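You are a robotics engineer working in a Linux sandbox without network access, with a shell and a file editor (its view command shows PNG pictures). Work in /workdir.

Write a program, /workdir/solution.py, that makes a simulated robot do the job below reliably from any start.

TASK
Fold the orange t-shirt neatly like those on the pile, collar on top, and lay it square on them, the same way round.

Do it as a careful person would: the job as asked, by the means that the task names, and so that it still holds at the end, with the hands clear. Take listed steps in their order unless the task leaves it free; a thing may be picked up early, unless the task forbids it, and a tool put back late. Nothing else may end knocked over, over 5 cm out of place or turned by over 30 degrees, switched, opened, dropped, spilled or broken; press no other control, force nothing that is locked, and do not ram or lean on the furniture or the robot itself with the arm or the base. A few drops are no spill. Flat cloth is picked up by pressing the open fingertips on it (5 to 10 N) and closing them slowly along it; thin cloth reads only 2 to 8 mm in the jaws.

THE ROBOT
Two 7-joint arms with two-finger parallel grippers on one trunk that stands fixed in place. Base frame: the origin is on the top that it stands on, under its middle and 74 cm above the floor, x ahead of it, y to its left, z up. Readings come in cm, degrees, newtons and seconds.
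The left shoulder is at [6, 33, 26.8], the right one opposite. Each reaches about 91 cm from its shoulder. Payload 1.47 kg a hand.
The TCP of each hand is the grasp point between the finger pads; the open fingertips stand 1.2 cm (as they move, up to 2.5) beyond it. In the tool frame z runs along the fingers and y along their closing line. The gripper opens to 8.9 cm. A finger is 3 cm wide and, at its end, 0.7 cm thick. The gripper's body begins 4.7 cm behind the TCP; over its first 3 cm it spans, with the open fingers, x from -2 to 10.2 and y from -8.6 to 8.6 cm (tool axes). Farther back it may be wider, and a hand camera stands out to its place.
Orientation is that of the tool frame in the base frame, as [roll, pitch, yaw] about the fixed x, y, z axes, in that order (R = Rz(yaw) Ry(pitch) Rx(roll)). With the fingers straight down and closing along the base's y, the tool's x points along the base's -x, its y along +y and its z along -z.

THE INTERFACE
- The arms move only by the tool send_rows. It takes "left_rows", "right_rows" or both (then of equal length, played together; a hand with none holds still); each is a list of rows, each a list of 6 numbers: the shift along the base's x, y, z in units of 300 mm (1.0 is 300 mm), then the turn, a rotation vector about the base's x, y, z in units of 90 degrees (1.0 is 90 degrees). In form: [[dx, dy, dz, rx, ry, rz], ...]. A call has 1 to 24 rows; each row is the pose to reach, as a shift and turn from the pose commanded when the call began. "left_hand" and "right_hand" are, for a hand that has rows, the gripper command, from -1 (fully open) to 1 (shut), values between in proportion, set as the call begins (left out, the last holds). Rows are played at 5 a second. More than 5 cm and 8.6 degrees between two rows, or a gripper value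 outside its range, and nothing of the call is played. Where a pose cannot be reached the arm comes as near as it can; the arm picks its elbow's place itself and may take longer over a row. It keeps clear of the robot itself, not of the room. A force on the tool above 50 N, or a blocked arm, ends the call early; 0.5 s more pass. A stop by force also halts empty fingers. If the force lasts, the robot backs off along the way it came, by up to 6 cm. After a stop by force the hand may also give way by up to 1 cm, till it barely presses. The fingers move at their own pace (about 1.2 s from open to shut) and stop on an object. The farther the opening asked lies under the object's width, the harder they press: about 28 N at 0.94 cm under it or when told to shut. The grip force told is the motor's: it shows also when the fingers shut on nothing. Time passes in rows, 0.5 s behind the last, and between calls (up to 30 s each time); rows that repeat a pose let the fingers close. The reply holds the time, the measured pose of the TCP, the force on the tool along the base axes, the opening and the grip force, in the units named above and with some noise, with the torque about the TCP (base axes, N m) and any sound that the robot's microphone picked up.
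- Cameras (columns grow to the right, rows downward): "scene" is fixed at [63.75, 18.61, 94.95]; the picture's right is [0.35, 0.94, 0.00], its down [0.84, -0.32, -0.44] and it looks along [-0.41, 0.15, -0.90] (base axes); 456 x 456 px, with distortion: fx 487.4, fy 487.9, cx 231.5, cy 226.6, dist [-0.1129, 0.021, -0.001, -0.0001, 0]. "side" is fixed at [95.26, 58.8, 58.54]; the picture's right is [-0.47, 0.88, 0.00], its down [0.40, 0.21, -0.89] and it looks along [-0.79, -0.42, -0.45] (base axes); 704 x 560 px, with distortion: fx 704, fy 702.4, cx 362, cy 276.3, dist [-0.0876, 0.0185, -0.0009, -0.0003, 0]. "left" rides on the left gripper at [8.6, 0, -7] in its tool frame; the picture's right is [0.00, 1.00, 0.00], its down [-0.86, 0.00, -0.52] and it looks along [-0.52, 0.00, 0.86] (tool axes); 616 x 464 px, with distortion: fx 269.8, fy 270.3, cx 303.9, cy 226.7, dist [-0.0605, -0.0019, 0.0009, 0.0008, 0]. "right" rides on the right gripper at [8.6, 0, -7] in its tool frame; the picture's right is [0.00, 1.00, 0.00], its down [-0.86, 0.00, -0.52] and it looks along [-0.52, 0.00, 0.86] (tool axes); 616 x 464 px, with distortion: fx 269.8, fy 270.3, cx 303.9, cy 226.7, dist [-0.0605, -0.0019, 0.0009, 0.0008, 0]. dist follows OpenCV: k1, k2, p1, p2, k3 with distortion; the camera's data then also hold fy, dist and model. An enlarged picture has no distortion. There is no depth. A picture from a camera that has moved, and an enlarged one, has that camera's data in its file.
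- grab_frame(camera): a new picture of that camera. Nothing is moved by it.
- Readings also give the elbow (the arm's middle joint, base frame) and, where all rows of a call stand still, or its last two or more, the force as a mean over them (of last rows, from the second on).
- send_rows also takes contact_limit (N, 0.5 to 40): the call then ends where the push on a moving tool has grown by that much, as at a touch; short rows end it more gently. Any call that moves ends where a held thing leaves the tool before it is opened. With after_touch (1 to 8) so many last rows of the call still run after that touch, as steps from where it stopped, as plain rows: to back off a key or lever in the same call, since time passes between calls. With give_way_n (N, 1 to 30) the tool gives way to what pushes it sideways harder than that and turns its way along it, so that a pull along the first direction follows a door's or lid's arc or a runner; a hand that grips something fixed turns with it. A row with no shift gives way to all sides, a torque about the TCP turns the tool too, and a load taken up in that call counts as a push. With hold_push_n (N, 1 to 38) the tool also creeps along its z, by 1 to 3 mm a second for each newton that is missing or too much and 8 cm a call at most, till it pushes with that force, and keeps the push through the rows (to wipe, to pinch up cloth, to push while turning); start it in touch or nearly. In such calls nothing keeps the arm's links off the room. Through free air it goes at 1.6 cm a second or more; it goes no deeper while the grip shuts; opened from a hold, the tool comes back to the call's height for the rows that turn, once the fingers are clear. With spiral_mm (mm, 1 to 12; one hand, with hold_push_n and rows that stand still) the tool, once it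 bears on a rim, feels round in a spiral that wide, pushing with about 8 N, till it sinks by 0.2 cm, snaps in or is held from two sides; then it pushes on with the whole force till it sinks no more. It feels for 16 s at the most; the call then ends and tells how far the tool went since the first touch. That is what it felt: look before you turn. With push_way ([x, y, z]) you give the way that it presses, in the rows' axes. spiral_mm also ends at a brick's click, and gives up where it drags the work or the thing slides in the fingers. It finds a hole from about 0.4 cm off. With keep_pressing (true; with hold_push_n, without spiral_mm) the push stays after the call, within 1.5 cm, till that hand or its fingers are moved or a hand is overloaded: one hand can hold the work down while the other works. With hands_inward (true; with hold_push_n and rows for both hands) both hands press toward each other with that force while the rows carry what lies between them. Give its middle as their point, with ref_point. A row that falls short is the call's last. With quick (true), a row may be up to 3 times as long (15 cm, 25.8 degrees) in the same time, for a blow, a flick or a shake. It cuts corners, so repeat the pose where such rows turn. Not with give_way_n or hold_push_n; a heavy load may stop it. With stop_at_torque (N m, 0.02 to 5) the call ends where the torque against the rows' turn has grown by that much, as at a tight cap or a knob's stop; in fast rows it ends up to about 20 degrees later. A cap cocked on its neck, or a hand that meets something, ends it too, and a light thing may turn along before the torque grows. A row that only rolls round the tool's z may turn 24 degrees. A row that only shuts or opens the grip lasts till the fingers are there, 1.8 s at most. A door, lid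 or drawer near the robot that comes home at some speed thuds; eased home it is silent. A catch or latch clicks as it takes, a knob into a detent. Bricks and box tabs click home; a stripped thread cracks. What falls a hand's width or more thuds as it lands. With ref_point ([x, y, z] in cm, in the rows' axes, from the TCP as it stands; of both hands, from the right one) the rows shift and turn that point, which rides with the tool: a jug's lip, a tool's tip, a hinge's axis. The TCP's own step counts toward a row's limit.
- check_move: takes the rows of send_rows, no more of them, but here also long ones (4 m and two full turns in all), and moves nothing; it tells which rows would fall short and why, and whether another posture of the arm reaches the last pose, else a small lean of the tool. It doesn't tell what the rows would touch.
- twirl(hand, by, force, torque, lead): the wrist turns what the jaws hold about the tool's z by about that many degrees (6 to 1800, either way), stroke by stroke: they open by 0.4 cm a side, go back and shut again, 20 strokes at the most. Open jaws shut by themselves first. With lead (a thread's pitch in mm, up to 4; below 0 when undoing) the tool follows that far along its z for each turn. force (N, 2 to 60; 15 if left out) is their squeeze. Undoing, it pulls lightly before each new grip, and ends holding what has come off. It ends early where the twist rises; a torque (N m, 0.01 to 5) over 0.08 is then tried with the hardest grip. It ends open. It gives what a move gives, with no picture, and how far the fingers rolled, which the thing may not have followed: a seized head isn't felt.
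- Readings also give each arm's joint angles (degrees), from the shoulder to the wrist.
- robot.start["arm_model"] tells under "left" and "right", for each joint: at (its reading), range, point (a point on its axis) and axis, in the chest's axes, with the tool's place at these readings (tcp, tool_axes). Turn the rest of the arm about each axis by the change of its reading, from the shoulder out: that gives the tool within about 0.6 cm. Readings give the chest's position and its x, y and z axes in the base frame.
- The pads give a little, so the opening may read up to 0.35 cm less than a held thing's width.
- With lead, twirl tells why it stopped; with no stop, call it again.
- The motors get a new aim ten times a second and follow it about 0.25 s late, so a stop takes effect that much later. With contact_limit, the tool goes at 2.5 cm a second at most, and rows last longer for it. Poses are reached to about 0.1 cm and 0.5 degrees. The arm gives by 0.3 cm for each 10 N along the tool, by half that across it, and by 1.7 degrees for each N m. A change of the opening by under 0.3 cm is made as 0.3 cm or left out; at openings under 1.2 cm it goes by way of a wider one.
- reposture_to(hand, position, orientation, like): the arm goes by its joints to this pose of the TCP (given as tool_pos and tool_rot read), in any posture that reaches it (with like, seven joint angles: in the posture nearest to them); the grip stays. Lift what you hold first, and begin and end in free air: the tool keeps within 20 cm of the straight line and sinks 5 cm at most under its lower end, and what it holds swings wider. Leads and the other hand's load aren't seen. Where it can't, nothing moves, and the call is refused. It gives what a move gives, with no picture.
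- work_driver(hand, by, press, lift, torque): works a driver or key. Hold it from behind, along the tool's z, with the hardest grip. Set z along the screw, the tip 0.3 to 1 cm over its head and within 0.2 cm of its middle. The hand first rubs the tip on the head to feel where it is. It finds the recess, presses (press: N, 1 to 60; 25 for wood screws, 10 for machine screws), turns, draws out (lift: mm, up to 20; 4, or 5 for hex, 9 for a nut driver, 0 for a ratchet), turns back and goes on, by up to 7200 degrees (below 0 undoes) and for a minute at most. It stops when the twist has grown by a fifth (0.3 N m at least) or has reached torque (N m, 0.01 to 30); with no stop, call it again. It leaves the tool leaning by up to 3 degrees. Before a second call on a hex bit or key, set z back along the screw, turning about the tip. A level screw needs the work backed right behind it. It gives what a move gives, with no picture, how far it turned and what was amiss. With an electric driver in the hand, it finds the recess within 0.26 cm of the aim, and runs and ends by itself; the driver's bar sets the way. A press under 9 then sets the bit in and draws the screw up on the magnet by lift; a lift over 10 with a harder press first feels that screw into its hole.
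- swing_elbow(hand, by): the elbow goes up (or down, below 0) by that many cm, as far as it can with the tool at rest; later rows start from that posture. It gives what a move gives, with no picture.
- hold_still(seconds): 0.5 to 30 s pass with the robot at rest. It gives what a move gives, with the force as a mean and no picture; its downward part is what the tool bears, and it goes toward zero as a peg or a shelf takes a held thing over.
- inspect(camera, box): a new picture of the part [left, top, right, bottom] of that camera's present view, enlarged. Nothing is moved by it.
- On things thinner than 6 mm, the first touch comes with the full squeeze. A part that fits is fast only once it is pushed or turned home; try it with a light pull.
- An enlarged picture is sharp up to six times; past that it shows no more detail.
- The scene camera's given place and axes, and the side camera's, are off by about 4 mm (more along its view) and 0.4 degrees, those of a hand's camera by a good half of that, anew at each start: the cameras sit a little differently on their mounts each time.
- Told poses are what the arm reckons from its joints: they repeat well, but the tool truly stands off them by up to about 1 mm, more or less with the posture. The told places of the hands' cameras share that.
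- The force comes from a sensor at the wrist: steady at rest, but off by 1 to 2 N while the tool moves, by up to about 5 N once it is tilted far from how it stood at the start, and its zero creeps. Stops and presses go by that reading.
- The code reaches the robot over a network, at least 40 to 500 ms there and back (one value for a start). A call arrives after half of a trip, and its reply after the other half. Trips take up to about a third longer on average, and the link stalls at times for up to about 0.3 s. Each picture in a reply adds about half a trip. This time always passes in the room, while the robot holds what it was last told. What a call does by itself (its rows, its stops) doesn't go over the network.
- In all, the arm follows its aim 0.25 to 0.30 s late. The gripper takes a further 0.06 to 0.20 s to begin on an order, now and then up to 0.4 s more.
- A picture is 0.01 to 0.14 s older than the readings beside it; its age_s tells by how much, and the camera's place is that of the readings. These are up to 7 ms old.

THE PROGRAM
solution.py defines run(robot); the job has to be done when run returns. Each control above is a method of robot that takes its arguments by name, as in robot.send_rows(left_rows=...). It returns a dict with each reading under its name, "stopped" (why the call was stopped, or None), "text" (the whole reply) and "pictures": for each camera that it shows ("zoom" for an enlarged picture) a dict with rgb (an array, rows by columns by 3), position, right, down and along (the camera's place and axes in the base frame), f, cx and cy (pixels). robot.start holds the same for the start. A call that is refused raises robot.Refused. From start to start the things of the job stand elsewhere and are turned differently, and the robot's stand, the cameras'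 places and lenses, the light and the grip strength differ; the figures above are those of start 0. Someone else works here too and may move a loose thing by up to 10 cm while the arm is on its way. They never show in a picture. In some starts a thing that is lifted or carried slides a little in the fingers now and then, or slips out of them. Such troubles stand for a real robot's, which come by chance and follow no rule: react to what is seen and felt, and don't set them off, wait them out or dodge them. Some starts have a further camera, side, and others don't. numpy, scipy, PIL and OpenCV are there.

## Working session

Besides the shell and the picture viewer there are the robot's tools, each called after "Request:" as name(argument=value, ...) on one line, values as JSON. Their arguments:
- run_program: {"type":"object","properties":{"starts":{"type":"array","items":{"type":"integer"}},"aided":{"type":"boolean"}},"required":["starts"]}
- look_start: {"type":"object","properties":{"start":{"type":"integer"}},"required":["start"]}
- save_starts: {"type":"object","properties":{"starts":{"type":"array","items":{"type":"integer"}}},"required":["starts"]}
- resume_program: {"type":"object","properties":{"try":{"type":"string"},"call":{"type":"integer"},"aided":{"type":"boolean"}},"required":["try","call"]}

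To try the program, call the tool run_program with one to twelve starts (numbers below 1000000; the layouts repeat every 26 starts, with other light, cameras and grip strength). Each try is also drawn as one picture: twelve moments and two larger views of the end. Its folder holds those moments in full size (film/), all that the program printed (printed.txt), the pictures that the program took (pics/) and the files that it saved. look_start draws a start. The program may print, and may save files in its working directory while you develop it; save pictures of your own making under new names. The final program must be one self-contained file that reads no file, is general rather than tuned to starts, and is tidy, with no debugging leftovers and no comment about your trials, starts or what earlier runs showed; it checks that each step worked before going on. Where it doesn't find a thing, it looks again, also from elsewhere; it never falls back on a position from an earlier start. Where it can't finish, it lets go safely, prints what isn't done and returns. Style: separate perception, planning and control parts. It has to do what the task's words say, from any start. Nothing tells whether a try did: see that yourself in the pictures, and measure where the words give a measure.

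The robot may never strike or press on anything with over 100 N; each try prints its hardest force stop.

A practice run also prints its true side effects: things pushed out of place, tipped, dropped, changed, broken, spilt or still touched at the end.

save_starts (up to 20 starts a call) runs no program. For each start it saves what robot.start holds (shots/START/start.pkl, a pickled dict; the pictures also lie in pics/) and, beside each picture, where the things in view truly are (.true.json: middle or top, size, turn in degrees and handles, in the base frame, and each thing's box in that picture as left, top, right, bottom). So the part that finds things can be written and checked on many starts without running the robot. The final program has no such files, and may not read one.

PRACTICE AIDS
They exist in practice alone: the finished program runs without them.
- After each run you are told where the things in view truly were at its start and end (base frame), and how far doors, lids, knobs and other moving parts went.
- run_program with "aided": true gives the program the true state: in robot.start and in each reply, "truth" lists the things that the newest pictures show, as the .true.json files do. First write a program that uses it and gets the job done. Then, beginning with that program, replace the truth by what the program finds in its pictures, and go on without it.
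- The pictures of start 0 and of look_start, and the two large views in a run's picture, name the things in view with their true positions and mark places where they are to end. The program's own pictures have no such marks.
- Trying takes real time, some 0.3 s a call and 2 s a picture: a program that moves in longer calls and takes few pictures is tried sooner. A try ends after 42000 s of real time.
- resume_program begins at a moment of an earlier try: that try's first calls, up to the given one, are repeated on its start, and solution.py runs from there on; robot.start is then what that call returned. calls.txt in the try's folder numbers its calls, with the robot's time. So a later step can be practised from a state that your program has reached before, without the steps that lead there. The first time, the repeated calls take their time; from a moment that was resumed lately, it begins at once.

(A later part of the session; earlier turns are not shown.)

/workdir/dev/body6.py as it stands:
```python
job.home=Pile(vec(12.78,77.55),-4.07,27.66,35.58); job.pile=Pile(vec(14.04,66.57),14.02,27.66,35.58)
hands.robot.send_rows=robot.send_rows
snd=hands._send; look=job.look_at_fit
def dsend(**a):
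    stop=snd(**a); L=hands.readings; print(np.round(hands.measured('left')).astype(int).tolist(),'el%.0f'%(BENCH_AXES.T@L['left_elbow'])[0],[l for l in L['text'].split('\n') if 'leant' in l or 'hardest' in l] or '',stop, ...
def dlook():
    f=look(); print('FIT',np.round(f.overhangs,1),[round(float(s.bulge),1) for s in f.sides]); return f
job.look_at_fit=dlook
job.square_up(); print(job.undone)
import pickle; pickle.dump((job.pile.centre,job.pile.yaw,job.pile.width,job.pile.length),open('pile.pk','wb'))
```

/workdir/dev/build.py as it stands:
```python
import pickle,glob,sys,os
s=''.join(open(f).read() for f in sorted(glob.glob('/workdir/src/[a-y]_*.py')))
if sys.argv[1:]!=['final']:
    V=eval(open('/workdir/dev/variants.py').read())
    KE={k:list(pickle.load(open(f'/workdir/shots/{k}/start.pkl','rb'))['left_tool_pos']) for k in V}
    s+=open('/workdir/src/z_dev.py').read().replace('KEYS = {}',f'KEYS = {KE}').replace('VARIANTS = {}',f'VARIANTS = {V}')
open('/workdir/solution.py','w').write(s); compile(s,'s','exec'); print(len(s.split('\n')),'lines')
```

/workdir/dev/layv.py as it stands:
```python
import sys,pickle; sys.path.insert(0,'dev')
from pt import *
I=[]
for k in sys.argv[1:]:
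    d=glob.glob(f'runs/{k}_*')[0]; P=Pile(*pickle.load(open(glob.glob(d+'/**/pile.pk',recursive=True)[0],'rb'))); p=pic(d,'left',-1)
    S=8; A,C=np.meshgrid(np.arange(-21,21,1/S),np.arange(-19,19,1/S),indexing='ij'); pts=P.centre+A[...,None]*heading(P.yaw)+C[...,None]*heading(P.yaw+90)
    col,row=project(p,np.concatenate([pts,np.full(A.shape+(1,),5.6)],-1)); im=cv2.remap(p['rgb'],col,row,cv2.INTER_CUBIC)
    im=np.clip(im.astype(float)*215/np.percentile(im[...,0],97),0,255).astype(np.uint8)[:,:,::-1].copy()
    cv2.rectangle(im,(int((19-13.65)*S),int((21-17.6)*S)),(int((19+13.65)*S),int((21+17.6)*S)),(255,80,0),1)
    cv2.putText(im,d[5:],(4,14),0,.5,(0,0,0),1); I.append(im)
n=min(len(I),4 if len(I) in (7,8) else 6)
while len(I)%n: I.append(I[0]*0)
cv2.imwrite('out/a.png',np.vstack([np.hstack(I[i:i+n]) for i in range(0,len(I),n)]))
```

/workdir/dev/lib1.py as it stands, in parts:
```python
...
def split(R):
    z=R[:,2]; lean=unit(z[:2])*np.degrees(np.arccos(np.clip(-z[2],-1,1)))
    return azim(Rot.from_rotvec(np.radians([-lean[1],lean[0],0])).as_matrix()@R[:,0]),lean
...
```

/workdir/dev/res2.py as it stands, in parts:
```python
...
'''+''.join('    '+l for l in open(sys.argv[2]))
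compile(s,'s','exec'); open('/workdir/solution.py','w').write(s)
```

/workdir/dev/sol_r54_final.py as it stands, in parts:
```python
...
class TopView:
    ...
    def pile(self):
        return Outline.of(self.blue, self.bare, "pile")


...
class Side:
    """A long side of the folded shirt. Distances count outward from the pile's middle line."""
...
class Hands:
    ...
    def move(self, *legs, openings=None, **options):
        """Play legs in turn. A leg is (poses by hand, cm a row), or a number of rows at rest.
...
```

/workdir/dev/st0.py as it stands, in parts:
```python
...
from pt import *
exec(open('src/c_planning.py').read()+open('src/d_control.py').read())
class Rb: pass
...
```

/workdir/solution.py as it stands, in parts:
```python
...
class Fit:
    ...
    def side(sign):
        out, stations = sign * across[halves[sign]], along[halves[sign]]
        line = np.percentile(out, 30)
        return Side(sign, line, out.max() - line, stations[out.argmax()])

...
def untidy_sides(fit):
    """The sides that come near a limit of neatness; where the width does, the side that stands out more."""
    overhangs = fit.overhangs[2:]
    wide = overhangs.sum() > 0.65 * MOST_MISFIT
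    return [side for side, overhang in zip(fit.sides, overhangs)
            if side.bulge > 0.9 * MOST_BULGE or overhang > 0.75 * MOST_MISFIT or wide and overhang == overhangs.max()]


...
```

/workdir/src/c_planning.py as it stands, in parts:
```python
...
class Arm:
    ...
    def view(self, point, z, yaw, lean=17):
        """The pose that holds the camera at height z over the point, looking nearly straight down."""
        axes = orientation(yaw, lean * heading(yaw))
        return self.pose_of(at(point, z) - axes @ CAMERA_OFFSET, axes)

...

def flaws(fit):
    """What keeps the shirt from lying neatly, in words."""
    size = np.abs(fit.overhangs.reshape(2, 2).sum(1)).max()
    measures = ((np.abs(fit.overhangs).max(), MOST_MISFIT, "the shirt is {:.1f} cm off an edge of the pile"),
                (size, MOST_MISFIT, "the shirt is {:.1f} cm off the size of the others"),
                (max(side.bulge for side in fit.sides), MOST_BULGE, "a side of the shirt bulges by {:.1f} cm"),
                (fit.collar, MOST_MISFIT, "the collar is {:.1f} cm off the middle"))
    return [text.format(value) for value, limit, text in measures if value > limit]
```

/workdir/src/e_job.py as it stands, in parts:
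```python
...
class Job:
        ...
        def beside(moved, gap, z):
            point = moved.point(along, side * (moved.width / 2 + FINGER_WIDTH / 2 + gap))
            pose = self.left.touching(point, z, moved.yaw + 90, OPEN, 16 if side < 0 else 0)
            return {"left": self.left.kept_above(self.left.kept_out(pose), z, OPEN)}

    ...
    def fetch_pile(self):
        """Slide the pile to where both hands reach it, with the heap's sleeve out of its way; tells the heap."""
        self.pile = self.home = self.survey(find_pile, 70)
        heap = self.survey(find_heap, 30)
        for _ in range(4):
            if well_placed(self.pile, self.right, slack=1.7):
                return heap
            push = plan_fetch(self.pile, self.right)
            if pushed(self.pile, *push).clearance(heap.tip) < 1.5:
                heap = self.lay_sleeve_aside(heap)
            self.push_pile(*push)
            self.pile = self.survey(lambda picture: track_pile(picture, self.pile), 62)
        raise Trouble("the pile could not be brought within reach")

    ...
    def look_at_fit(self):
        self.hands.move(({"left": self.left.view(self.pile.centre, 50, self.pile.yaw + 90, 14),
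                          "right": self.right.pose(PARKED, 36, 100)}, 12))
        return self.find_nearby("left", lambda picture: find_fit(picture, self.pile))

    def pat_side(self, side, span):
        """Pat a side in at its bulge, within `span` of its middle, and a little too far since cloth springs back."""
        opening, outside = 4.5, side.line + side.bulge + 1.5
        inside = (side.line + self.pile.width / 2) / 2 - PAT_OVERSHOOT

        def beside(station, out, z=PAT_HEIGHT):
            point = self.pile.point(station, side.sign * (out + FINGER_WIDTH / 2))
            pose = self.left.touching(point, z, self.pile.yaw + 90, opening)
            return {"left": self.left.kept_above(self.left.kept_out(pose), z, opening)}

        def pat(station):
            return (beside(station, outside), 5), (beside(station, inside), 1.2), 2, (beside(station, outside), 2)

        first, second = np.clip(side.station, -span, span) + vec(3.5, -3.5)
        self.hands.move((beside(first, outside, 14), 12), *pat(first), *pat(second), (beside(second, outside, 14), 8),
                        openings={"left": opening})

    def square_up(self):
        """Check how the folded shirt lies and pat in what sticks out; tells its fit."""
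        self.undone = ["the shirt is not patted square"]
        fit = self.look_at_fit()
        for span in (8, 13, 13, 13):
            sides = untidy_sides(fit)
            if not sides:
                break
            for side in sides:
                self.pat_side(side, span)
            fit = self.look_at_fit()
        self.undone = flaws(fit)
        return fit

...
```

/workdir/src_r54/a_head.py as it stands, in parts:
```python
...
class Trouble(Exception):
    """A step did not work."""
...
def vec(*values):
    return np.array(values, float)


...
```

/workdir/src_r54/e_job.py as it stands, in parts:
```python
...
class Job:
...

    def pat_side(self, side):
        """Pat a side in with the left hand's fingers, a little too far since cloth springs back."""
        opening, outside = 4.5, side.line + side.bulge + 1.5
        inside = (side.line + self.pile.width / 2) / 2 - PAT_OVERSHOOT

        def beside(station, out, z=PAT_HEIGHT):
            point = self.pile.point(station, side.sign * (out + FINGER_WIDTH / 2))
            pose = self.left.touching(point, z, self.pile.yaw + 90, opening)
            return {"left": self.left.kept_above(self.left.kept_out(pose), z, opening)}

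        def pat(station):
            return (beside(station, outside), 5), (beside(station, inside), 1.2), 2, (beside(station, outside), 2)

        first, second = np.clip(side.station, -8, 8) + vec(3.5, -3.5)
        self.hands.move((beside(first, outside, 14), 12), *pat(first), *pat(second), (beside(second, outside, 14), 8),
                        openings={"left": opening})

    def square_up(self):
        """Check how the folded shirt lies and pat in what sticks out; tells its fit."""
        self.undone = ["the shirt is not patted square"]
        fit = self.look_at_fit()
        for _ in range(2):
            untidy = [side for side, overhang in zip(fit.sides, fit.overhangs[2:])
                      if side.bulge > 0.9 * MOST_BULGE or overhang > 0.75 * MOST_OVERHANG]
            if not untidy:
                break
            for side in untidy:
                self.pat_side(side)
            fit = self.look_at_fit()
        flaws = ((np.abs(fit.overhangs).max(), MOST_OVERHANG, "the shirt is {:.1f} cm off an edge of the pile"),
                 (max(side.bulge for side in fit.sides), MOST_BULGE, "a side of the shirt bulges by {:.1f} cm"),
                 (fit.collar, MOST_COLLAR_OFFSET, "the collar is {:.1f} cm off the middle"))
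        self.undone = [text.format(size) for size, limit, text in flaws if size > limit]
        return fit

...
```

View /workdir/out/a.png

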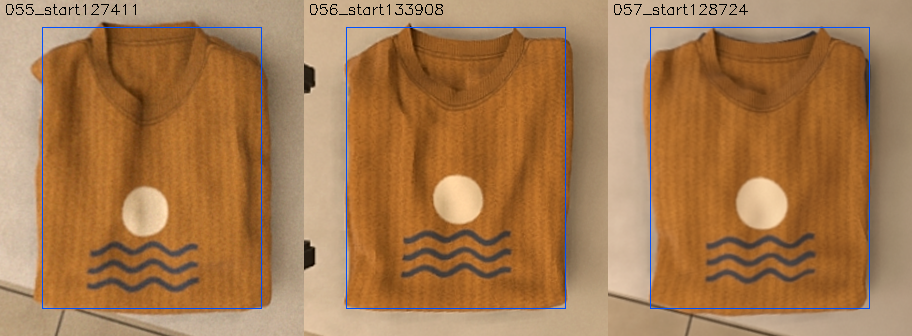

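```bash
cd /workdir && python3 - <<'E'
s=open('src/e_job.py').read()
s=s.replace('''    def pat_side(self, side):
        """Pat a side in with the left hand's fingers, a little too far since cloth springs back."""
''','''    def pat_side(self, side, span):
        """Pat a side in at its bulge, within `span` of its middle, and a little too far since cloth springs back."""
''')
s=s.replace("np.clip(side.station, -8, 8)","np.clip(side.station, -span, span)")
s=s.replace("        for _ in range(4):\n            sides = untidy_sides(fit)","        for span in (8, 13, 13, 13):\n            sides = untidy_sides(fit)").replace("self.pat_side(side)","self.pat_side(side, span)")
open('src/e_job.py','w').write(s)
E
python3 dev/sq3.py 054_start127411; sed -i 's/hands.robot.send_rows=robot.send_rows/hands.robot.send_rows=robot.send_rows/' dev/body6.py; python3 - <<'E'
s=open('/workdir/solution.py').read()
s=s.replace("    job.look_at_fit=dlook\n","""    job.look_at_fit=dlook
    def quiet(**a):
        stop=snd(**a); t=[l for l in hands.readings['text'].split('\\n') if 'leant' in l or 'hardest' in l]
        if t or stop: print('CONTACT',t,stop)
        return stop
    hands._send=quiet
""")
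compile(s,'s','exec'); open('/workdir/solution.py','w').write(s)
E
```

```text
call 50
```

Request:
resume_program(try="054_start127411", call=50)

```text
start 127411: the program ran to its end; ended at 151 s after 20 calls; force stops 0; side effects: ts pile was pushed out of place; picture: runs/058_start127411/film.png
truly, at the start (base frame, cm): orange t-shirt middle [36.0, 20.5, 2.8], its own corners (two of the hem, then the upper outer ends) [[45.8, 20.2, 0.1], [37.9, 28.7, 1.8], [50.6, 17.5, 0.1], [23.2, 11.7, 0.1]], the middle of its top edge [31.7, 35.9, 1.3], 18% lying open; folded t-shirt middle [62.8, 46.7, 2.9], turned 59.0 degrees
truly, at the end (base frame, cm): orange t-shirt middle [58.4, 35.5, 5.3], its own corners (two of the hem, then the upper outer ends) [[45.1, 35.9, 6.3], [48.8, 49.0, 5.1], [54.2, 45.2, 4.8], [48.1, 35.2, 5.3]], the middle of its top edge [40.8, 44.6, 4.1], 29% lying open; folded t-shirt middle [57.1, 36.1, 2.9], turned 61.0 degrees; folded t-shirt middle [56.2, 37.3, 0.9], turned 59.0 degrees
FIT [0.6 0.5 2.7 2.1] [1.8, 0.8]
FIT [0.6 0.5 1.9 1.4] [1.2, 0.5]
FIT [0.6 0.5 1.2 1.4] [0.7, 0.5]
FIT [0.7 0.5 1.2 1. ] [0.6, 0.9]
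FIT [0.7 0.5 1.2 1. ] [0.6, 0.9]
[]
```

```bash
cd /workdir && python3 dev/build.py final && python3 dev/layv.py 055 058; cat dev/wall2.py | head -30
```

```text
1041 lines
# wall clearance from real joint readings, with the rows between them modelled: wall2.py round
import sys; sys.path.insert(0,'dev')
import pickle,glob,numpy as np,ikfit,collections
def gap(e,a):
    s=np.sqrt(1-a[0]**2); return min(e[0]+7.5*a[0]-4.4*s,e[0]-6.5*a[0]-4.8*s)+45.6
by=collections.defaultdict(list); errs=[]
for f in sorted(glob.glob(f'runs/{sys.argv[1]}_*/dump.pk')):
    best={}
    for d in pickle.load(open(f,'rb')):
        if not d['rows']: continue
        o=ikfit.follow(d['q0'],d['rows'],sub=3); _,_,P,Ax=ikfit.A.fk(np.radians(d['q1'])); real=gap(P[3]@ikfit.B,Ax[3]@ikfit.B)
        g=[gap(e,a) for _,e,a in o]; errs.append((g[-1]-real,d['who'])); w=d['who'].split('/'); w=w[0]+'/'+(w[1] if len(w)>1 else '')
        rec=(round(float(min(min(g),real)),1),round(float(real),1),f.split('/')[1][9:],np.round(d['q1'][:4]).tolist())
        best[w]=min(best.get(w,(99,)),rec)
    for w,rec in best.items(): by[w].append(rec)
for w,v in by.items(): v.sort(); print(f'{w:32s}',[x[0] for x in v[:4]],v[0][1:])
e=np.array([x[0] for x in errs]); print('model-real',np.round(np.percentile(e,[0,1,5,50,95,99,100]),1))
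```

View /workdir/out/a.png

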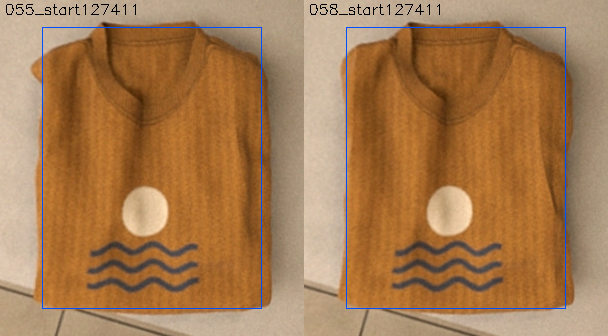

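```bash
cd /workdir && sed -n 30,70p dev/wall.py; ls dev | tr '\n' ' '
```

```text
            if h=='left':
                o=ikfit.follow(s.L['left_joint angles'],a['left_rows'],sub=2); s.L['left_joint angles']=o[-1][0]; s.L['left_elbow']=B@o[-1][1]
                g=[gap(e,ax) for _,e,ax in o]; i=int(np.argmin(g)); w=who(); rec=(g[i],np.round((p0+30*np.array(a['left_rows'][i][:3]))@B).tolist(),np.round(o[i][0]).tolist())
                s.trace.append((w,)+rec)
                if g[i]<s.out.get(w,(99,))[0]: s.out[w]=rec
        return dict(s.L,stopped=None)
    def grab_frame(s,camera):
        R=Rot.from_euler('xyz',s.L[camera+'_tool_rot'],degrees=True); c=s.L[camera+'_tool_pos']+R.apply(CAMERA_OFFSET)
        cand=[(i,f) for i,f in enumerate(s.files) if camera in f and i>=s.i]
        if not cand: cand=[(i,f) for i,f in enumerate(s.files) if camera in f][-1:]
        import json; i,f=min(cand,key=lambda x:np.linalg.norm(json.load(open(x[1][:-3]+'json'))['position']-c)+.8*x[0]); s.i=i+1
        return dict(s.L,pictures={camera:geo.load(f[:-4])})
def press(s,poses,opening,newtons,approach=()):
    ab=lambda g:{h:shifted(p,z=g) for h,p in poses.items()}
    s.move(*approach,(ab(7),12),(ab(1.5),6),(ab(-GIVE*newtons),2),openings=dict.fromkeys(poses,opening))
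Hands.press=press
_m=Hands.measured
def measured(s,h):
    if h=='left': return _m(s,h)
    axes=Rot.from_euler('xyz',s.readings[h+'_tool_rot'],degrees=True).as_matrix(); return s.arms[h].pose_of(B.T@s.readings[h+'_tool_pos'],B.T@axes)
Hands.measured=measured
def one(a):
    d,k=a; m=Mock(d,k); j=Job(m); err=''
    try: j.do()
    except Trouble as e: err=str(e)
    return d,k,m.out,err,m.trace
if __name__=='__main__':
    ds=[d for d in sorted(glob.glob('runs/03[367]_*')+glob.glob('runs/04*')) if '42652' not in d and len(glob.glob(d+'/pics/*_right.png'))>3]
    jobs=[(d,int(d.split('start')[1])%26) for d in ds]
    if len(sys.argv)>1: jobs+=[(d,k) for d in ds for k in map(int,sys.argv[1:])]
    R=Pool(os.cpu_count()).map(one,jobs); pickle.dump(R,open('out/wall.pk','wb'))
    by=collections.defaultdict(list)
    for d,k,out,err,_ in R:
        if err: print(d,k,err)
        for w,rec in out.items(): by[w].append((round(float(rec[0]),1),d[14:],k)+rec[1:])
    for w,v in by.items():
        v.sort(); print(f'{w:34s} n{len(v)} median {v[len(v)//2][0]:5.1f} least',[x[0] for x in v[:5]],v[0][1:])
after.py body1.py body2.py body3.py body4.py body5.py body6.py brief.py build.py build6.py bulge.py cat.py cloth.py col.py dip.py e1.py e2.py e3.py e6.py fin.py fin2.py fin3.py fits.py gap.py geo.py heap.pk hems.py hm.py ikfit.py jit.py k1.py kin.py last.py lay.py layv.py lib0.py lib1.py lrun.py m.py mkheap.py mock0.py mont.py need.py o1.py open.py ortho.py pre.py prof.py prof2.py pt.py reach.py regress.py res.py res2.py seq.py sh.py slide.py sol_r24_final.py sol_r30_final.py sol_r33_final.py sol_r36_final.py sol_r37_final.py sol_r54_final.py sol_r6.py sq.py sq2.py sq3.py st0.py stage.py strip.py strip2.py summ.py t1.py t2.py t3.py t4.py test_clear.py tiles.py trail.py turn.py v1.py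 v2.py variants.py wall.py wall2.py world.py 
```

```bash
cd /workdir && cat > dev/wall3.py <<'E'
# worst-case pats after recorded tries, in the joint model
exec(open('dev/wall.py').read().split("if __name__")[0])
def square_up(self):
    fit=self.look_at_fit()
    for sign in(-1,1):
        for st in(-14,14):
            self.pat_side(Side(sign,13.7,2.0,st),13); self.look_at_fit=lambda f=fit:(self.hands.move(({"left": self.left.view(self.pile.centre, 50, self.pile.yaw + 90, 14)},12)),f)[1]; self.look_at_fit()
    raise Trouble('')
Job.square_up=square_up
if __name__=='__main__':
    ds=[d for d in sorted(glob.glob('runs/037_*')+glob.glob('runs/041*')+glob.glob('runs/054*')) if '113101' not in d]
    R=Pool(os.cpu_count()).map(one,[(d,int(d.split('start')[1])%26) for d in ds]); by=collections.defaultdict(list)
    for d,k,out,err,_ in R:
        if err: print(d,k,err)
        for w,rec in out.items(): by[w].append((round(float(rec[0]),1),d[14:],k)+rec[1:])
    for w,v in by.items():
        v.sort(); print(f'{w:34s} n{len(v)} median {v[len(v)//2][0]:5.1f} least',[x[0] for x in v[:5]],v[0][1:3])
E
time python3 dev/wall3.py
```

```text
fetch_pile/survey                  n35 median  13.1 least [7.2, 7.2, 7.2, 7.6, 7.6] ('106612', 12)
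fetch_pile/take_loose_sleeve       n7 median  15.5 least [15.2, 15.3, 15.4, 15.5, 15.8] ('132620', 20)
fetch_pile/lay_sleeve_aside        n7 median  25.4 least [23.6, 24.3, 24.4, 25.4, 29.3] ('132620', 20)
fetch_pile/push_pile               n35 median  17.7 least [5.7, 5.9, 5.9, 9.6, 9.6] ('106612', 12)
take_sleeves/survey                n35 median  13.6 least [9.1, 9.1, 9.5, 11.4, 11.5] ('117012', 12)
take_sleeves/take_loose_sleeve     n35 median  13.6 least [8.2, 8.3, 8.5, 10.4, 10.5] ('117012', 12)
take_sleeves/lift_sleeve           n35 median  22.9 least [16.3, 16.5, 17.1, 21.2, 21.5] ('96214', 14)
spread_hem                         n35 median  10.5 least [2.1, 7.2, 8.1, 8.1, 8.2] ('105302', 2)
spread_hem/take                    n35 median  19.7 least [17.1, 18.9, 19.1, 19.1, 19.2] ('105302', 2)
spread_shoulder                    n35 median  21.9 least [19.2, 19.8, 19.8, 20.1, 20.3] ('130013', 13)
tuck_sides                         n35 median  19.6 least [19.0, 19.1, 19.2, 19.2, 19.2] ('130013', 13)
take_strip                         n35 median  16.6 least [9.7, 13.6, 14.3, 14.4, 14.4] ('135225', 25)
lay_on_pile                        n35 median  10.8 least [0.0, 7.3, 7.6, 7.7, 7.8] ('115702', 2)
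square_up/look_at_fit              n35 median  17.9 least [11.3, 11.5, 11.6, 11.9, 13.9] ('122217', 17)
square_up/pat_side                 n35 median  15.3 least [-0.2, 0.6, 5.8, 6.8, 7.7] ('135225', 25)
square_up                          n35 median  15.7 least [4.5, 7.1, 9.3, 9.4, 9.8] ('114417', 17)
real	0m23.496s
user	0m37.728s
sys	0m2.042s
```

```bash
cd /workdir && cat >> dev/wall3.py <<'E'
    R.sort(key=lambda r:r[2]['square_up/pat_side'][0])
    for d,k,out,err,trace in R[:4]:
        print(d)
        for t in trace:
            if t[0].startswith('square_up'): print('   ',t[0],round(float(t[1]),1),t[2],t[3])
E
python3 dev/wall3.py | tail -n +17 | cut -c1-130 | head -48
```

```text
runs/054_start135225
    square_up/look_at_fit 19.2 [16.0, 60.0, 41.0] [-67.0, 40.0, 113.0, 89.0, -53.0, 106.0, 91.0]
    square_up/pat_side -0.2 [1.0, 50.0, 7.0] [-105.0, 68.0, 100.0, 154.0, -70.0, 76.0, 103.0]
    square_up/pat_side 0.9 [2.0, 49.0, 7.0] [-102.0, 67.0, 101.0, 154.0, -68.0, 77.0, 105.0]
    square_up 11.5 [7.0, 50.0, 25.0] [-83.0, 54.0, 116.0, 122.0, -41.0, 102.0, 102.0]
    square_up/pat_side 22.6 [22.0, 57.0, 33.0] [-57.0, 42.0, 101.0, 95.0, -50.0, 96.0, 99.0]
    square_up/pat_side 25.5 [27.0, 53.0, 7.0] [-45.0, 58.0, 76.0, 109.0, -63.0, 69.0, 110.0]
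    square_up 19.4 [16.0, 60.0, 41.0] [-69.0, 37.0, 112.0, 90.0, -50.0, 103.0, 90.0]
    square_up/pat_side 2.9 [-3.0, 76.0, 7.0] [-93.0, 69.0, 85.0, 113.0, -72.0, 77.0, 71.0]
    square_up/pat_side 3.5 [-4.0, 78.0, 7.0] [-91.0, 69.0, 84.0, 109.0, -72.0, 78.0, 69.0]
    square_up 7.1 [1.0, 76.0, 23.0] [-89.0, 58.0, 98.0, 103.0, -61.0, 89.0, 71.0]
    square_up/pat_side 22.2 [19.0, 67.0, 35.0] [-58.0, 39.0, 92.0, 84.0, -50.0, 95.0, 84.0]
    square_up/pat_side 27.1 [22.0, 81.0, 7.0] [-40.0, 71.0, 68.0, 64.0, -63.0, 79.0, 73.0]
    square_up 19.2 [16.0, 60.0, 41.0] [-75.0, 29.0, 109.0, 91.0, -42.0, 98.0, 85.0]
runs/041_start114417
    square_up/look_at_fit 11.5 [6.0, 58.0, 41.0] [38.0, -23.0, -27.0, 108.0, -24.0, 90.0, 78.0]
    square_up/pat_side 10.7 [-7.0, 46.0, 8.0] [30.0, -20.0, -45.0, 157.0, -15.0, 61.0, 66.0]
    square_up/pat_side 11.5 [-7.0, 45.0, 8.0] [32.0, -19.0, -42.0, 157.0, -13.0, 62.0, 69.0]
    square_up 10.9 [2.0, 52.0, 34.0] [39.0, -24.0, -29.0, 117.0, -17.0, 96.0, 79.0]
    square_up/pat_side 15.2 [12.0, 56.0, 33.0] [42.0, -16.0, -30.0, 115.0, -17.0, 78.0, 82.0]
    square_up/pat_side 22.8 [19.0, 50.0, 17.0] [48.0, -1.0, -34.0, 129.0, -1.0, 52.0, 81.0]
    square_up 11.1 [6.0, 58.0, 41.0] [43.0, -24.0, -30.0, 108.0, -25.0, 91.0, 80.0]
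    square_up/pat_side 0.6 [-12.0, 78.0, 17.0] [54.0, -41.0, -78.0, 120.0, -41.0, 74.0, 56.0]
    square_up/pat_side 1.1 [-19.0, 76.0, 7.0] [70.0, -42.0, -109.0, 122.0, -50.0, 55.0, 56.0]
    square_up 4.5 [-13.0, 71.0, 23.0] [46.0, -31.0, -72.0, 124.0, -34.0, 68.0, 56.0]
    square_up/pat_side 15.6 [7.0, 65.0, 35.0] [47.0, -12.0, -47.0, 107.0, -19.0, 78.0, 70.0]
    square_up/pat_side 34.2 [5.0, 85.0, 17.0] [11.0, 43.0, -48.0, 80.0, 32.0, 72.0, 26.0]
    square_up 10.1 [6.0, 58.0, 41.0] [61.0, -30.0, -41.0, 107.0, -33.0, 95.0, 86.0]
runs/054_start122217
    square_up/look_at_fit 11.3 [6.0, 59.0, 41.0] [43.0, -24.0, -31.0, 107.0, -26.0, 91.0, 79.0]
    square_up/pat_side 9.3 [-7.0, 47.0, 8.0] [35.0, -22.0, -51.0, 157.0, -18.0, 61.0, 68.0]
    square_up/pat_side 10.1 [-7.0, 45.0, 8.0] [37.0, -21.0, -49.0, 157.0, -17.0, 62.0, 71.0]
    square_up 10.5 [2.0, 53.0, 34.0] [45.0, -25.0, -35.0, 117.0, -19.0, 97.0, 80.0]
    square_up/pat_side 15.0 [12.0, 57.0, 33.0] [49.0, -16.0, -36.0, 114.0, -19.0, 78.0, 83.0]
    square_up/pat_side 22.9 [19.0, 51.0, 17.0] [57.0, -1.0, -43.0, 128.0, -1.0, 52.0, 80.0]
    square_up 10.8 [6.0, 59.0, 41.0] [50.0, -25.0, -36.0, 107.0, -28.0, 92.0, 81.0]
    square_up/pat_side 5.8 [-19.0, 76.0, 7.0] [79.0, -31.0, -121.0, 122.0, -37.0, 47.0, 47.0]
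    square_up/pat_side 5.9 [-19.0, 76.0, 7.0] [79.0, -31.0, -121.0, 122.0, -37.0, 47.0, 47.0]
    square_up 9.8 [-1.0, 63.0, 35.0] [24.0, -24.0, -29.0, 118.0, -21.0, 79.0, 66.0]
    square_up/pat_side 17.4 [7.0, 66.0, 35.0] [26.0, -8.0, -30.0, 106.0, -14.0, 77.0, 65.0]
    square_up/pat_side 31.6 [5.0, 86.0, 17.0] [1.0, 39.0, -33.0, 78.0, 22.0, 69.0, 32.0]
    square_up 11.8 [6.0, 59.0, 41.0] [37.0, -22.0, -27.0, 107.0, -23.0, 89.0, 77.0]
runs/037_start98817
    square_up/look_at_fit 11.6 [6.0, 58.0, 41.0] [42.0, -23.0, -30.0, 107.0, -25.0, 90.0, 79.0]
    square_up/pat_side 9.9 [-7.0, 46.0, 8.0] [35.0, -21.0, -49.0, 157.0, -17.0, 60.0, 68.0]
    square_up/pat_side 10.7 [-6.0, 45.0, 8.0] [37.0, -20.0, -46.0, 157.0, -15.0, 62.0, 71.0]
    square_up 10.9 [3.0, 53.0, 34.0] [44.0, -24.0, -33.0, 117.0, -19.0, 97.0, 80.0]
    square_up/pat_side 15.4 [13.0, 56.0, 33.0] [47.0, -15.0, -35.0, 114.0, -18.0, 78.0, 83.0]
```

```bash
cd /workdir && python3 - <<'E'
s=open('src/e_job.py').read()
s=s.replace('''    def pat_side(self, side, span):
        """Pat a side in at its bulge, within `span` of its middle, and a little too far since cloth springs back."""
''','''    def pat_side(self, side):
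        """Pat a side in with the left hand's fingers, a little too far since cloth springs back."""
''')
s=s.replace("for span in (8, 13, 13, 13):","for _ in range(4):").replace("self.pat_side(side, span)","self.pat_side(side)")
a=s.index("        def pat(station):"); b=s.index("    def square_up")
s=s[:a]+'''        stations = pat_stations(side, opening)
        pats = [leg for station in stations for leg in
                ((beside(station, outside), 5), (beside(station, inside), 1.2), 2, (beside(station, outside), 2))]
        self.hands.move((beside(stations[0], outside, 14), 12), *pats, (beside(stations[-1], outside, 14), 8),
                        openings={"left": opening})

'''+s[b:]
open('src/e_job.py','w').write(s)
s=open('src/c_planning.py').read()
s=s.replace('''def flaws(fit):''','''def pat_stations(side, opening):
    """Where along the pile the hand pats: twice about the bulge and, if that misses it, with a finger right on it."""
    stations = list(np.clip(side.station, -8, 8) + vec(3.5, -3.5))
    aimed = side.station - np.sign(side.station) * opening / 2
    if min(abs(aimed - station) for station in stations) > 1.3:
        stations.append(aimed)
    return sorted(stations, reverse=True)


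def flaws(fit):''')
open('src/c_planning.py','w').write(s)
E
sed -i 's/self.pat_side(Side(sign,13.7,2.0,st),13)/self.pat_side(Side(sign,13.7,2.0,st))/; s/for st in(-14,14)/for st in(-12,14)/' dev/wall3.py && python3 dev/wall3.py | tail -n +14 | cut -c1-130 | head -32
```

```text
square_up/look_at_fit              n35 median  17.9 least [11.3, 11.5, 11.6, 11.9, 13.9] ('122217', 17)
square_up/pat_side                 n35 median  15.4 least [4.3, 8.6, 10.0, 10.4, 10.6] ('135225', 25)
square_up                          n35 median  15.5 least [8.1, 10.2, 10.4, 10.9, 11.0] ('98817', 17)
runs/054_start135225
    square_up/look_at_fit 19.2 [16.0, 60.0, 41.0] [-67.0, 40.0, 113.0, 89.0, -53.0, 106.0, 91.0]
    square_up/pat_side 6.0 [8.0, 51.0, 7.0] [-89.0, 62.0, 95.0, 145.0, -70.0, 70.0, 108.0]
    square_up/pat_side 4.3 [6.0, 51.0, 7.0] [-94.0, 63.0, 96.0, 147.0, -70.0, 71.0, 107.0]
    square_up 12.0 [10.0, 50.0, 25.0] [-82.0, 53.0, 117.0, 123.0, -45.0, 96.0, 104.0]
    square_up/pat_side 20.4 [22.0, 54.0, 7.0] [-56.0, 56.0, 79.0, 119.0, -63.0, 66.0, 109.0]
    square_up/pat_side 20.9 [22.0, 52.0, 7.0] [-55.0, 55.0, 80.0, 120.0, -63.0, 66.0, 111.0]
    square_up 18.7 [18.0, 56.0, 33.0] [-69.0, 41.0, 110.0, 103.0, -48.0, 94.0, 98.0]
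    square_up/pat_side 8.0 [3.0, 77.0, 7.0] [-81.0, 67.0, 81.0, 104.0, -70.0, 76.0, 74.0]
    square_up/pat_side 6.6 [2.0, 77.0, 7.0] [-84.0, 67.0, 81.0, 107.0, -70.0, 76.0, 74.0]
    square_up 10.2 [5.0, 77.0, 23.0] [-81.0, 56.0, 94.0, 98.0, -59.0, 88.0, 72.0]
    square_up/pat_side 20.8 [18.0, 66.0, 35.0] [-62.0, 39.0, 95.0, 87.0, -50.0, 95.0, 84.0]
    square_up/pat_side 21.4 [17.0, 80.0, 7.0] [-51.0, 67.0, 70.0, 78.0, -64.0, 76.0, 75.0]
    square_up 18.9 [16.0, 68.0, 33.0] [-66.0, 39.0, 94.0, 90.0, -48.0, 91.0, 81.0]
runs/037_start75424
    square_up/look_at_fit 23.5 [18.0, 64.0, 35.0] [-48.0, 20.0, 68.0, 85.0, -30.0, 91.0, 78.0]
    square_up/pat_side 23.7 [9.0, 46.0, 7.0] [-46.0, -21.0, 61.0, 156.0, 32.0, 38.0, 46.0]
    square_up/pat_side 22.7 [7.0, 46.0, 12.0] [-44.0, -30.0, 54.0, 150.0, 29.0, 57.0, 46.0]
    square_up 23.2 [10.0, 50.0, 25.0] [-50.0, -29.0, 50.0, 127.0, 17.0, 77.0, 49.0]
    square_up/pat_side 22.1 [21.0, 55.0, 7.0] [-50.0, 31.0, 64.0, 124.0, -39.0, 47.0, 97.0]
    square_up/pat_side 21.2 [22.0, 49.0, 17.0] [-64.0, 20.0, 86.0, 123.0, -24.0, 56.0, 94.0]
    square_up 17.1 [18.0, 56.0, 33.0] [-92.0, 21.0, 115.0, 106.0, -28.0, 81.0, 87.0]
    square_up/pat_side 9.6 [1.0, 77.0, 7.0] [-79.0, 44.0, 65.0, 111.0, -47.0, 56.0, 66.0]
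    square_up/pat_side 8.6 [-1.0, 77.0, 7.0] [-83.0, 43.0, 66.0, 114.0, -47.0, 55.0, 65.0]
    square_up 11.3 [2.0, 76.0, 23.0] [-88.0, 30.0, 80.0, 105.0, -34.0, 70.0, 61.0]
    square_up/pat_side 27.9 [16.0, 67.0, 35.0] [-113.0, -15.0, 104.0, 93.0, 8.0, 77.0, 50.0]
    square_up/pat_side 36.6 [14.0, 86.0, 17.0] [-169.0, -51.0, 130.0, 65.0, 39.0, 78.0, 25.0]
    square_up 24.6 [15.0, 60.0, 41.0] [-67.0, -17.0, 62.0, 95.0, 5.0, 84.0, 54.0]
runs/054_start122217
```

```bash
cd /workdir && cat dev/variants.py; cat src/z_dev.py | head -90; python3 dev/build.py final && awk 'length>120' solution.py | wc -l && rm -rf src_r59 && cp -r src src_r59 && cp solution.py dev/sol_r59_final.py && python3 dev/build.py; python3 - <<'E'
L=[0,4,6,7,9,10,14,15,16,18,25,2]
print([ (5400+50*i)*26+l for i,l in enumerate(L)])
E
```

```text
{}


# ======== development harness
import time, traceback, sys
KEYS = {}
VARIANTS = {}
_t0 = time.time(); _T = {}
def log(*a):
    with open('log.txt', 'a') as f: print(*a, file=f)
def _r(x): return np.round(np.asarray(x, float), 1).tolist()
def _truth(rep):
    for t in rep.get('truth', []) or []:
        _T['shirt' if 'orange' in t['name'] else 'top' if t['centre'][2] > 2 else 'low'] = t
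def _who():
    f = sys._getframe(); n = []
    while f:
        if isinstance(f.f_locals.get('self'), (Job, Hands)) and f.f_code.co_name[0] != '_' and f.f_code.co_name not in ('do', 'move'): n.append(f.f_code.co_name)
        f = f.f_back
    return '/'.join(n[::-1])
def take(s, what): pass
_send, _look = Hands._send, Hands.look
_D = []
def _dsend(s, **a):
    import pickle
    q0 = list(s.readings['left_joint angles']); p0 = list(s.readings['left_tool_pos'])
    stop = _send(s, **a)
    msg = [l for l in s.readings['text'].split('\n') if 'leant' in l or 'hardest' in l or 'struck' in l or 'thud' in l]
    if msg and msg != _T.get('msg'): print(_who(), msg); _T['msg'] = msg
    _D.append(dict(who=_who(), q0=q0, p0=p0, rows=a.get('left_rows'), q1=list(s.readings['left_joint angles']), el=s.readings['left_elbow'], text=s.readings['text'])); pickle.dump(_D, open('dump.pk', 'wb'))
    hands = [h for h in HANDS if h + '_rows' in a]
    if 1:
        L = s.readings; what = _who(); take(s, what)
        f = lambda h: f"{h[0]} {_r(s.measured(h)[:3])} L{np.linalg.norm(s.measured(h)[4:]):.0f} F{_r(s.force(h))} w{s.opening(h)} el{(BENCH_AXES.T@L[h+'_elbow'])[0]:.0f} j7 {L[h+'_joint angles'][6]:.0f}".replace(', ', ',')
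        log(f"t={L['time_s']} {what} | " + ' | '.join(f(h) for h in hands), stop[:150])
    return stop
def _dlook(s, camera):
    p = _look(s, camera); _truth(s.readings); take(s, p); t = _T.get('shirt'); o = ''
    if t: o += f" own {_r(np.array(t['own_corners'])@BENCH_AXES)} neck {_r(np.array(t['neck'])@BENCH_AXES)} top {t['top_z']} size {t.get('size')}"
    for n in ('top', 'low'):
        if n in _T: o += f" {n} {_r((np.array(_T[n]['centre'])@BENCH_AXES)[:2])} {_T[n]['yaw']-45:.0f}"
    if camera in HANDS: log('   look', camera, o.replace(', ', ','))
    return p
Hands._send, Hands.look = _dsend, _dlook
def _peek(s, c):
    if c in HANDS or c in _cams: s.hands.look(c)
_cams = []
_ts = Job.take_strip
def _dts(s): return _ts(s)
Job.take_strip = _dts
_ov = Job.look_at_fit
def _dov(s): log(f"PILE {_r(s.pile.centre)} {s.pile.yaw:.1f}"); return _ov(s)
Job.look_at_fit = _dov
def _show(x):
    if isinstance(x, CrossFold): return f"Fold {_r(x.middle)} yaw {x.yaw:.1f} width {x.width:.1f}"
    if isinstance(x, Heap): return f"Heap {_r(x.middle)} tip {_r(x.tip)} side {x.side:.0f}"
    if isinstance(x, Pile): return f"Pile {_r(x.centre)} {x.yaw:.1f} {x.width:.1f}x{x.length:.1f}"
    if isinstance(x, Fit): return f"Fit {_r(x.overhangs)} bulges {_r([t.bulge for t in x.sides])} collar {x.collar:.1f}"
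    if isinstance(x, Grip): return f"Grip {_r(x.point)} {x.ridge:.0f}"
    if isinstance(x, tuple): return ' '.join(map(_show, x))
    return str(_r(x)) if isinstance(x, (np.ndarray, float)) else str(x)
def _wrapf(n, f):
    def g(*a, **k):
        try: x = f(*a, **k)
        except Trouble as e: log('   >', n, 'FAILED', e); raise
        try: log('   >', n, _show(x))
        except Exception: log('   >', n, '?')
        return x
    return g
for _n in list(globals()):
    if _n.startswith(('find_', 'track_', 'plan_', 'overhangs')): globals()[_n] = _wrapf(_n, globals()[_n])
_run = run
def run(robot):
    _cams.extend(robot.start['pictures'])
    if KEYS:
        k = min(KEYS, key=lambda s: np.linalg.norm(np.array(KEYS[s]) - robot.start['left_tool_pos'])); globals().update(VARIANTS.get(k, {})); log('variant', k)
    try: _run(robot)
    except Exception: log(traceback.format_exc()); traceback.print_exc()
    log('real', round(time.time() - _t0))
_rows0 = Hands._rows
def _drows(s, hands, legs):
    rows = _rows0(s, hands, legs)
    for h in hands:
        y = [s.aim[h][3]] + [r[h][3] for r in rows]
        if np.ptp(y) > 150 and s.opening(h) < 1: log('   !! big turn', h, _r(y))
    return rows
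Hands._rows = _drows

1049 lines
0
1136 lines
[140400, 141704, 143006, 144307, 145609, 146910, 148214, 149515, 150816, 152118, 153425, 154702]
```

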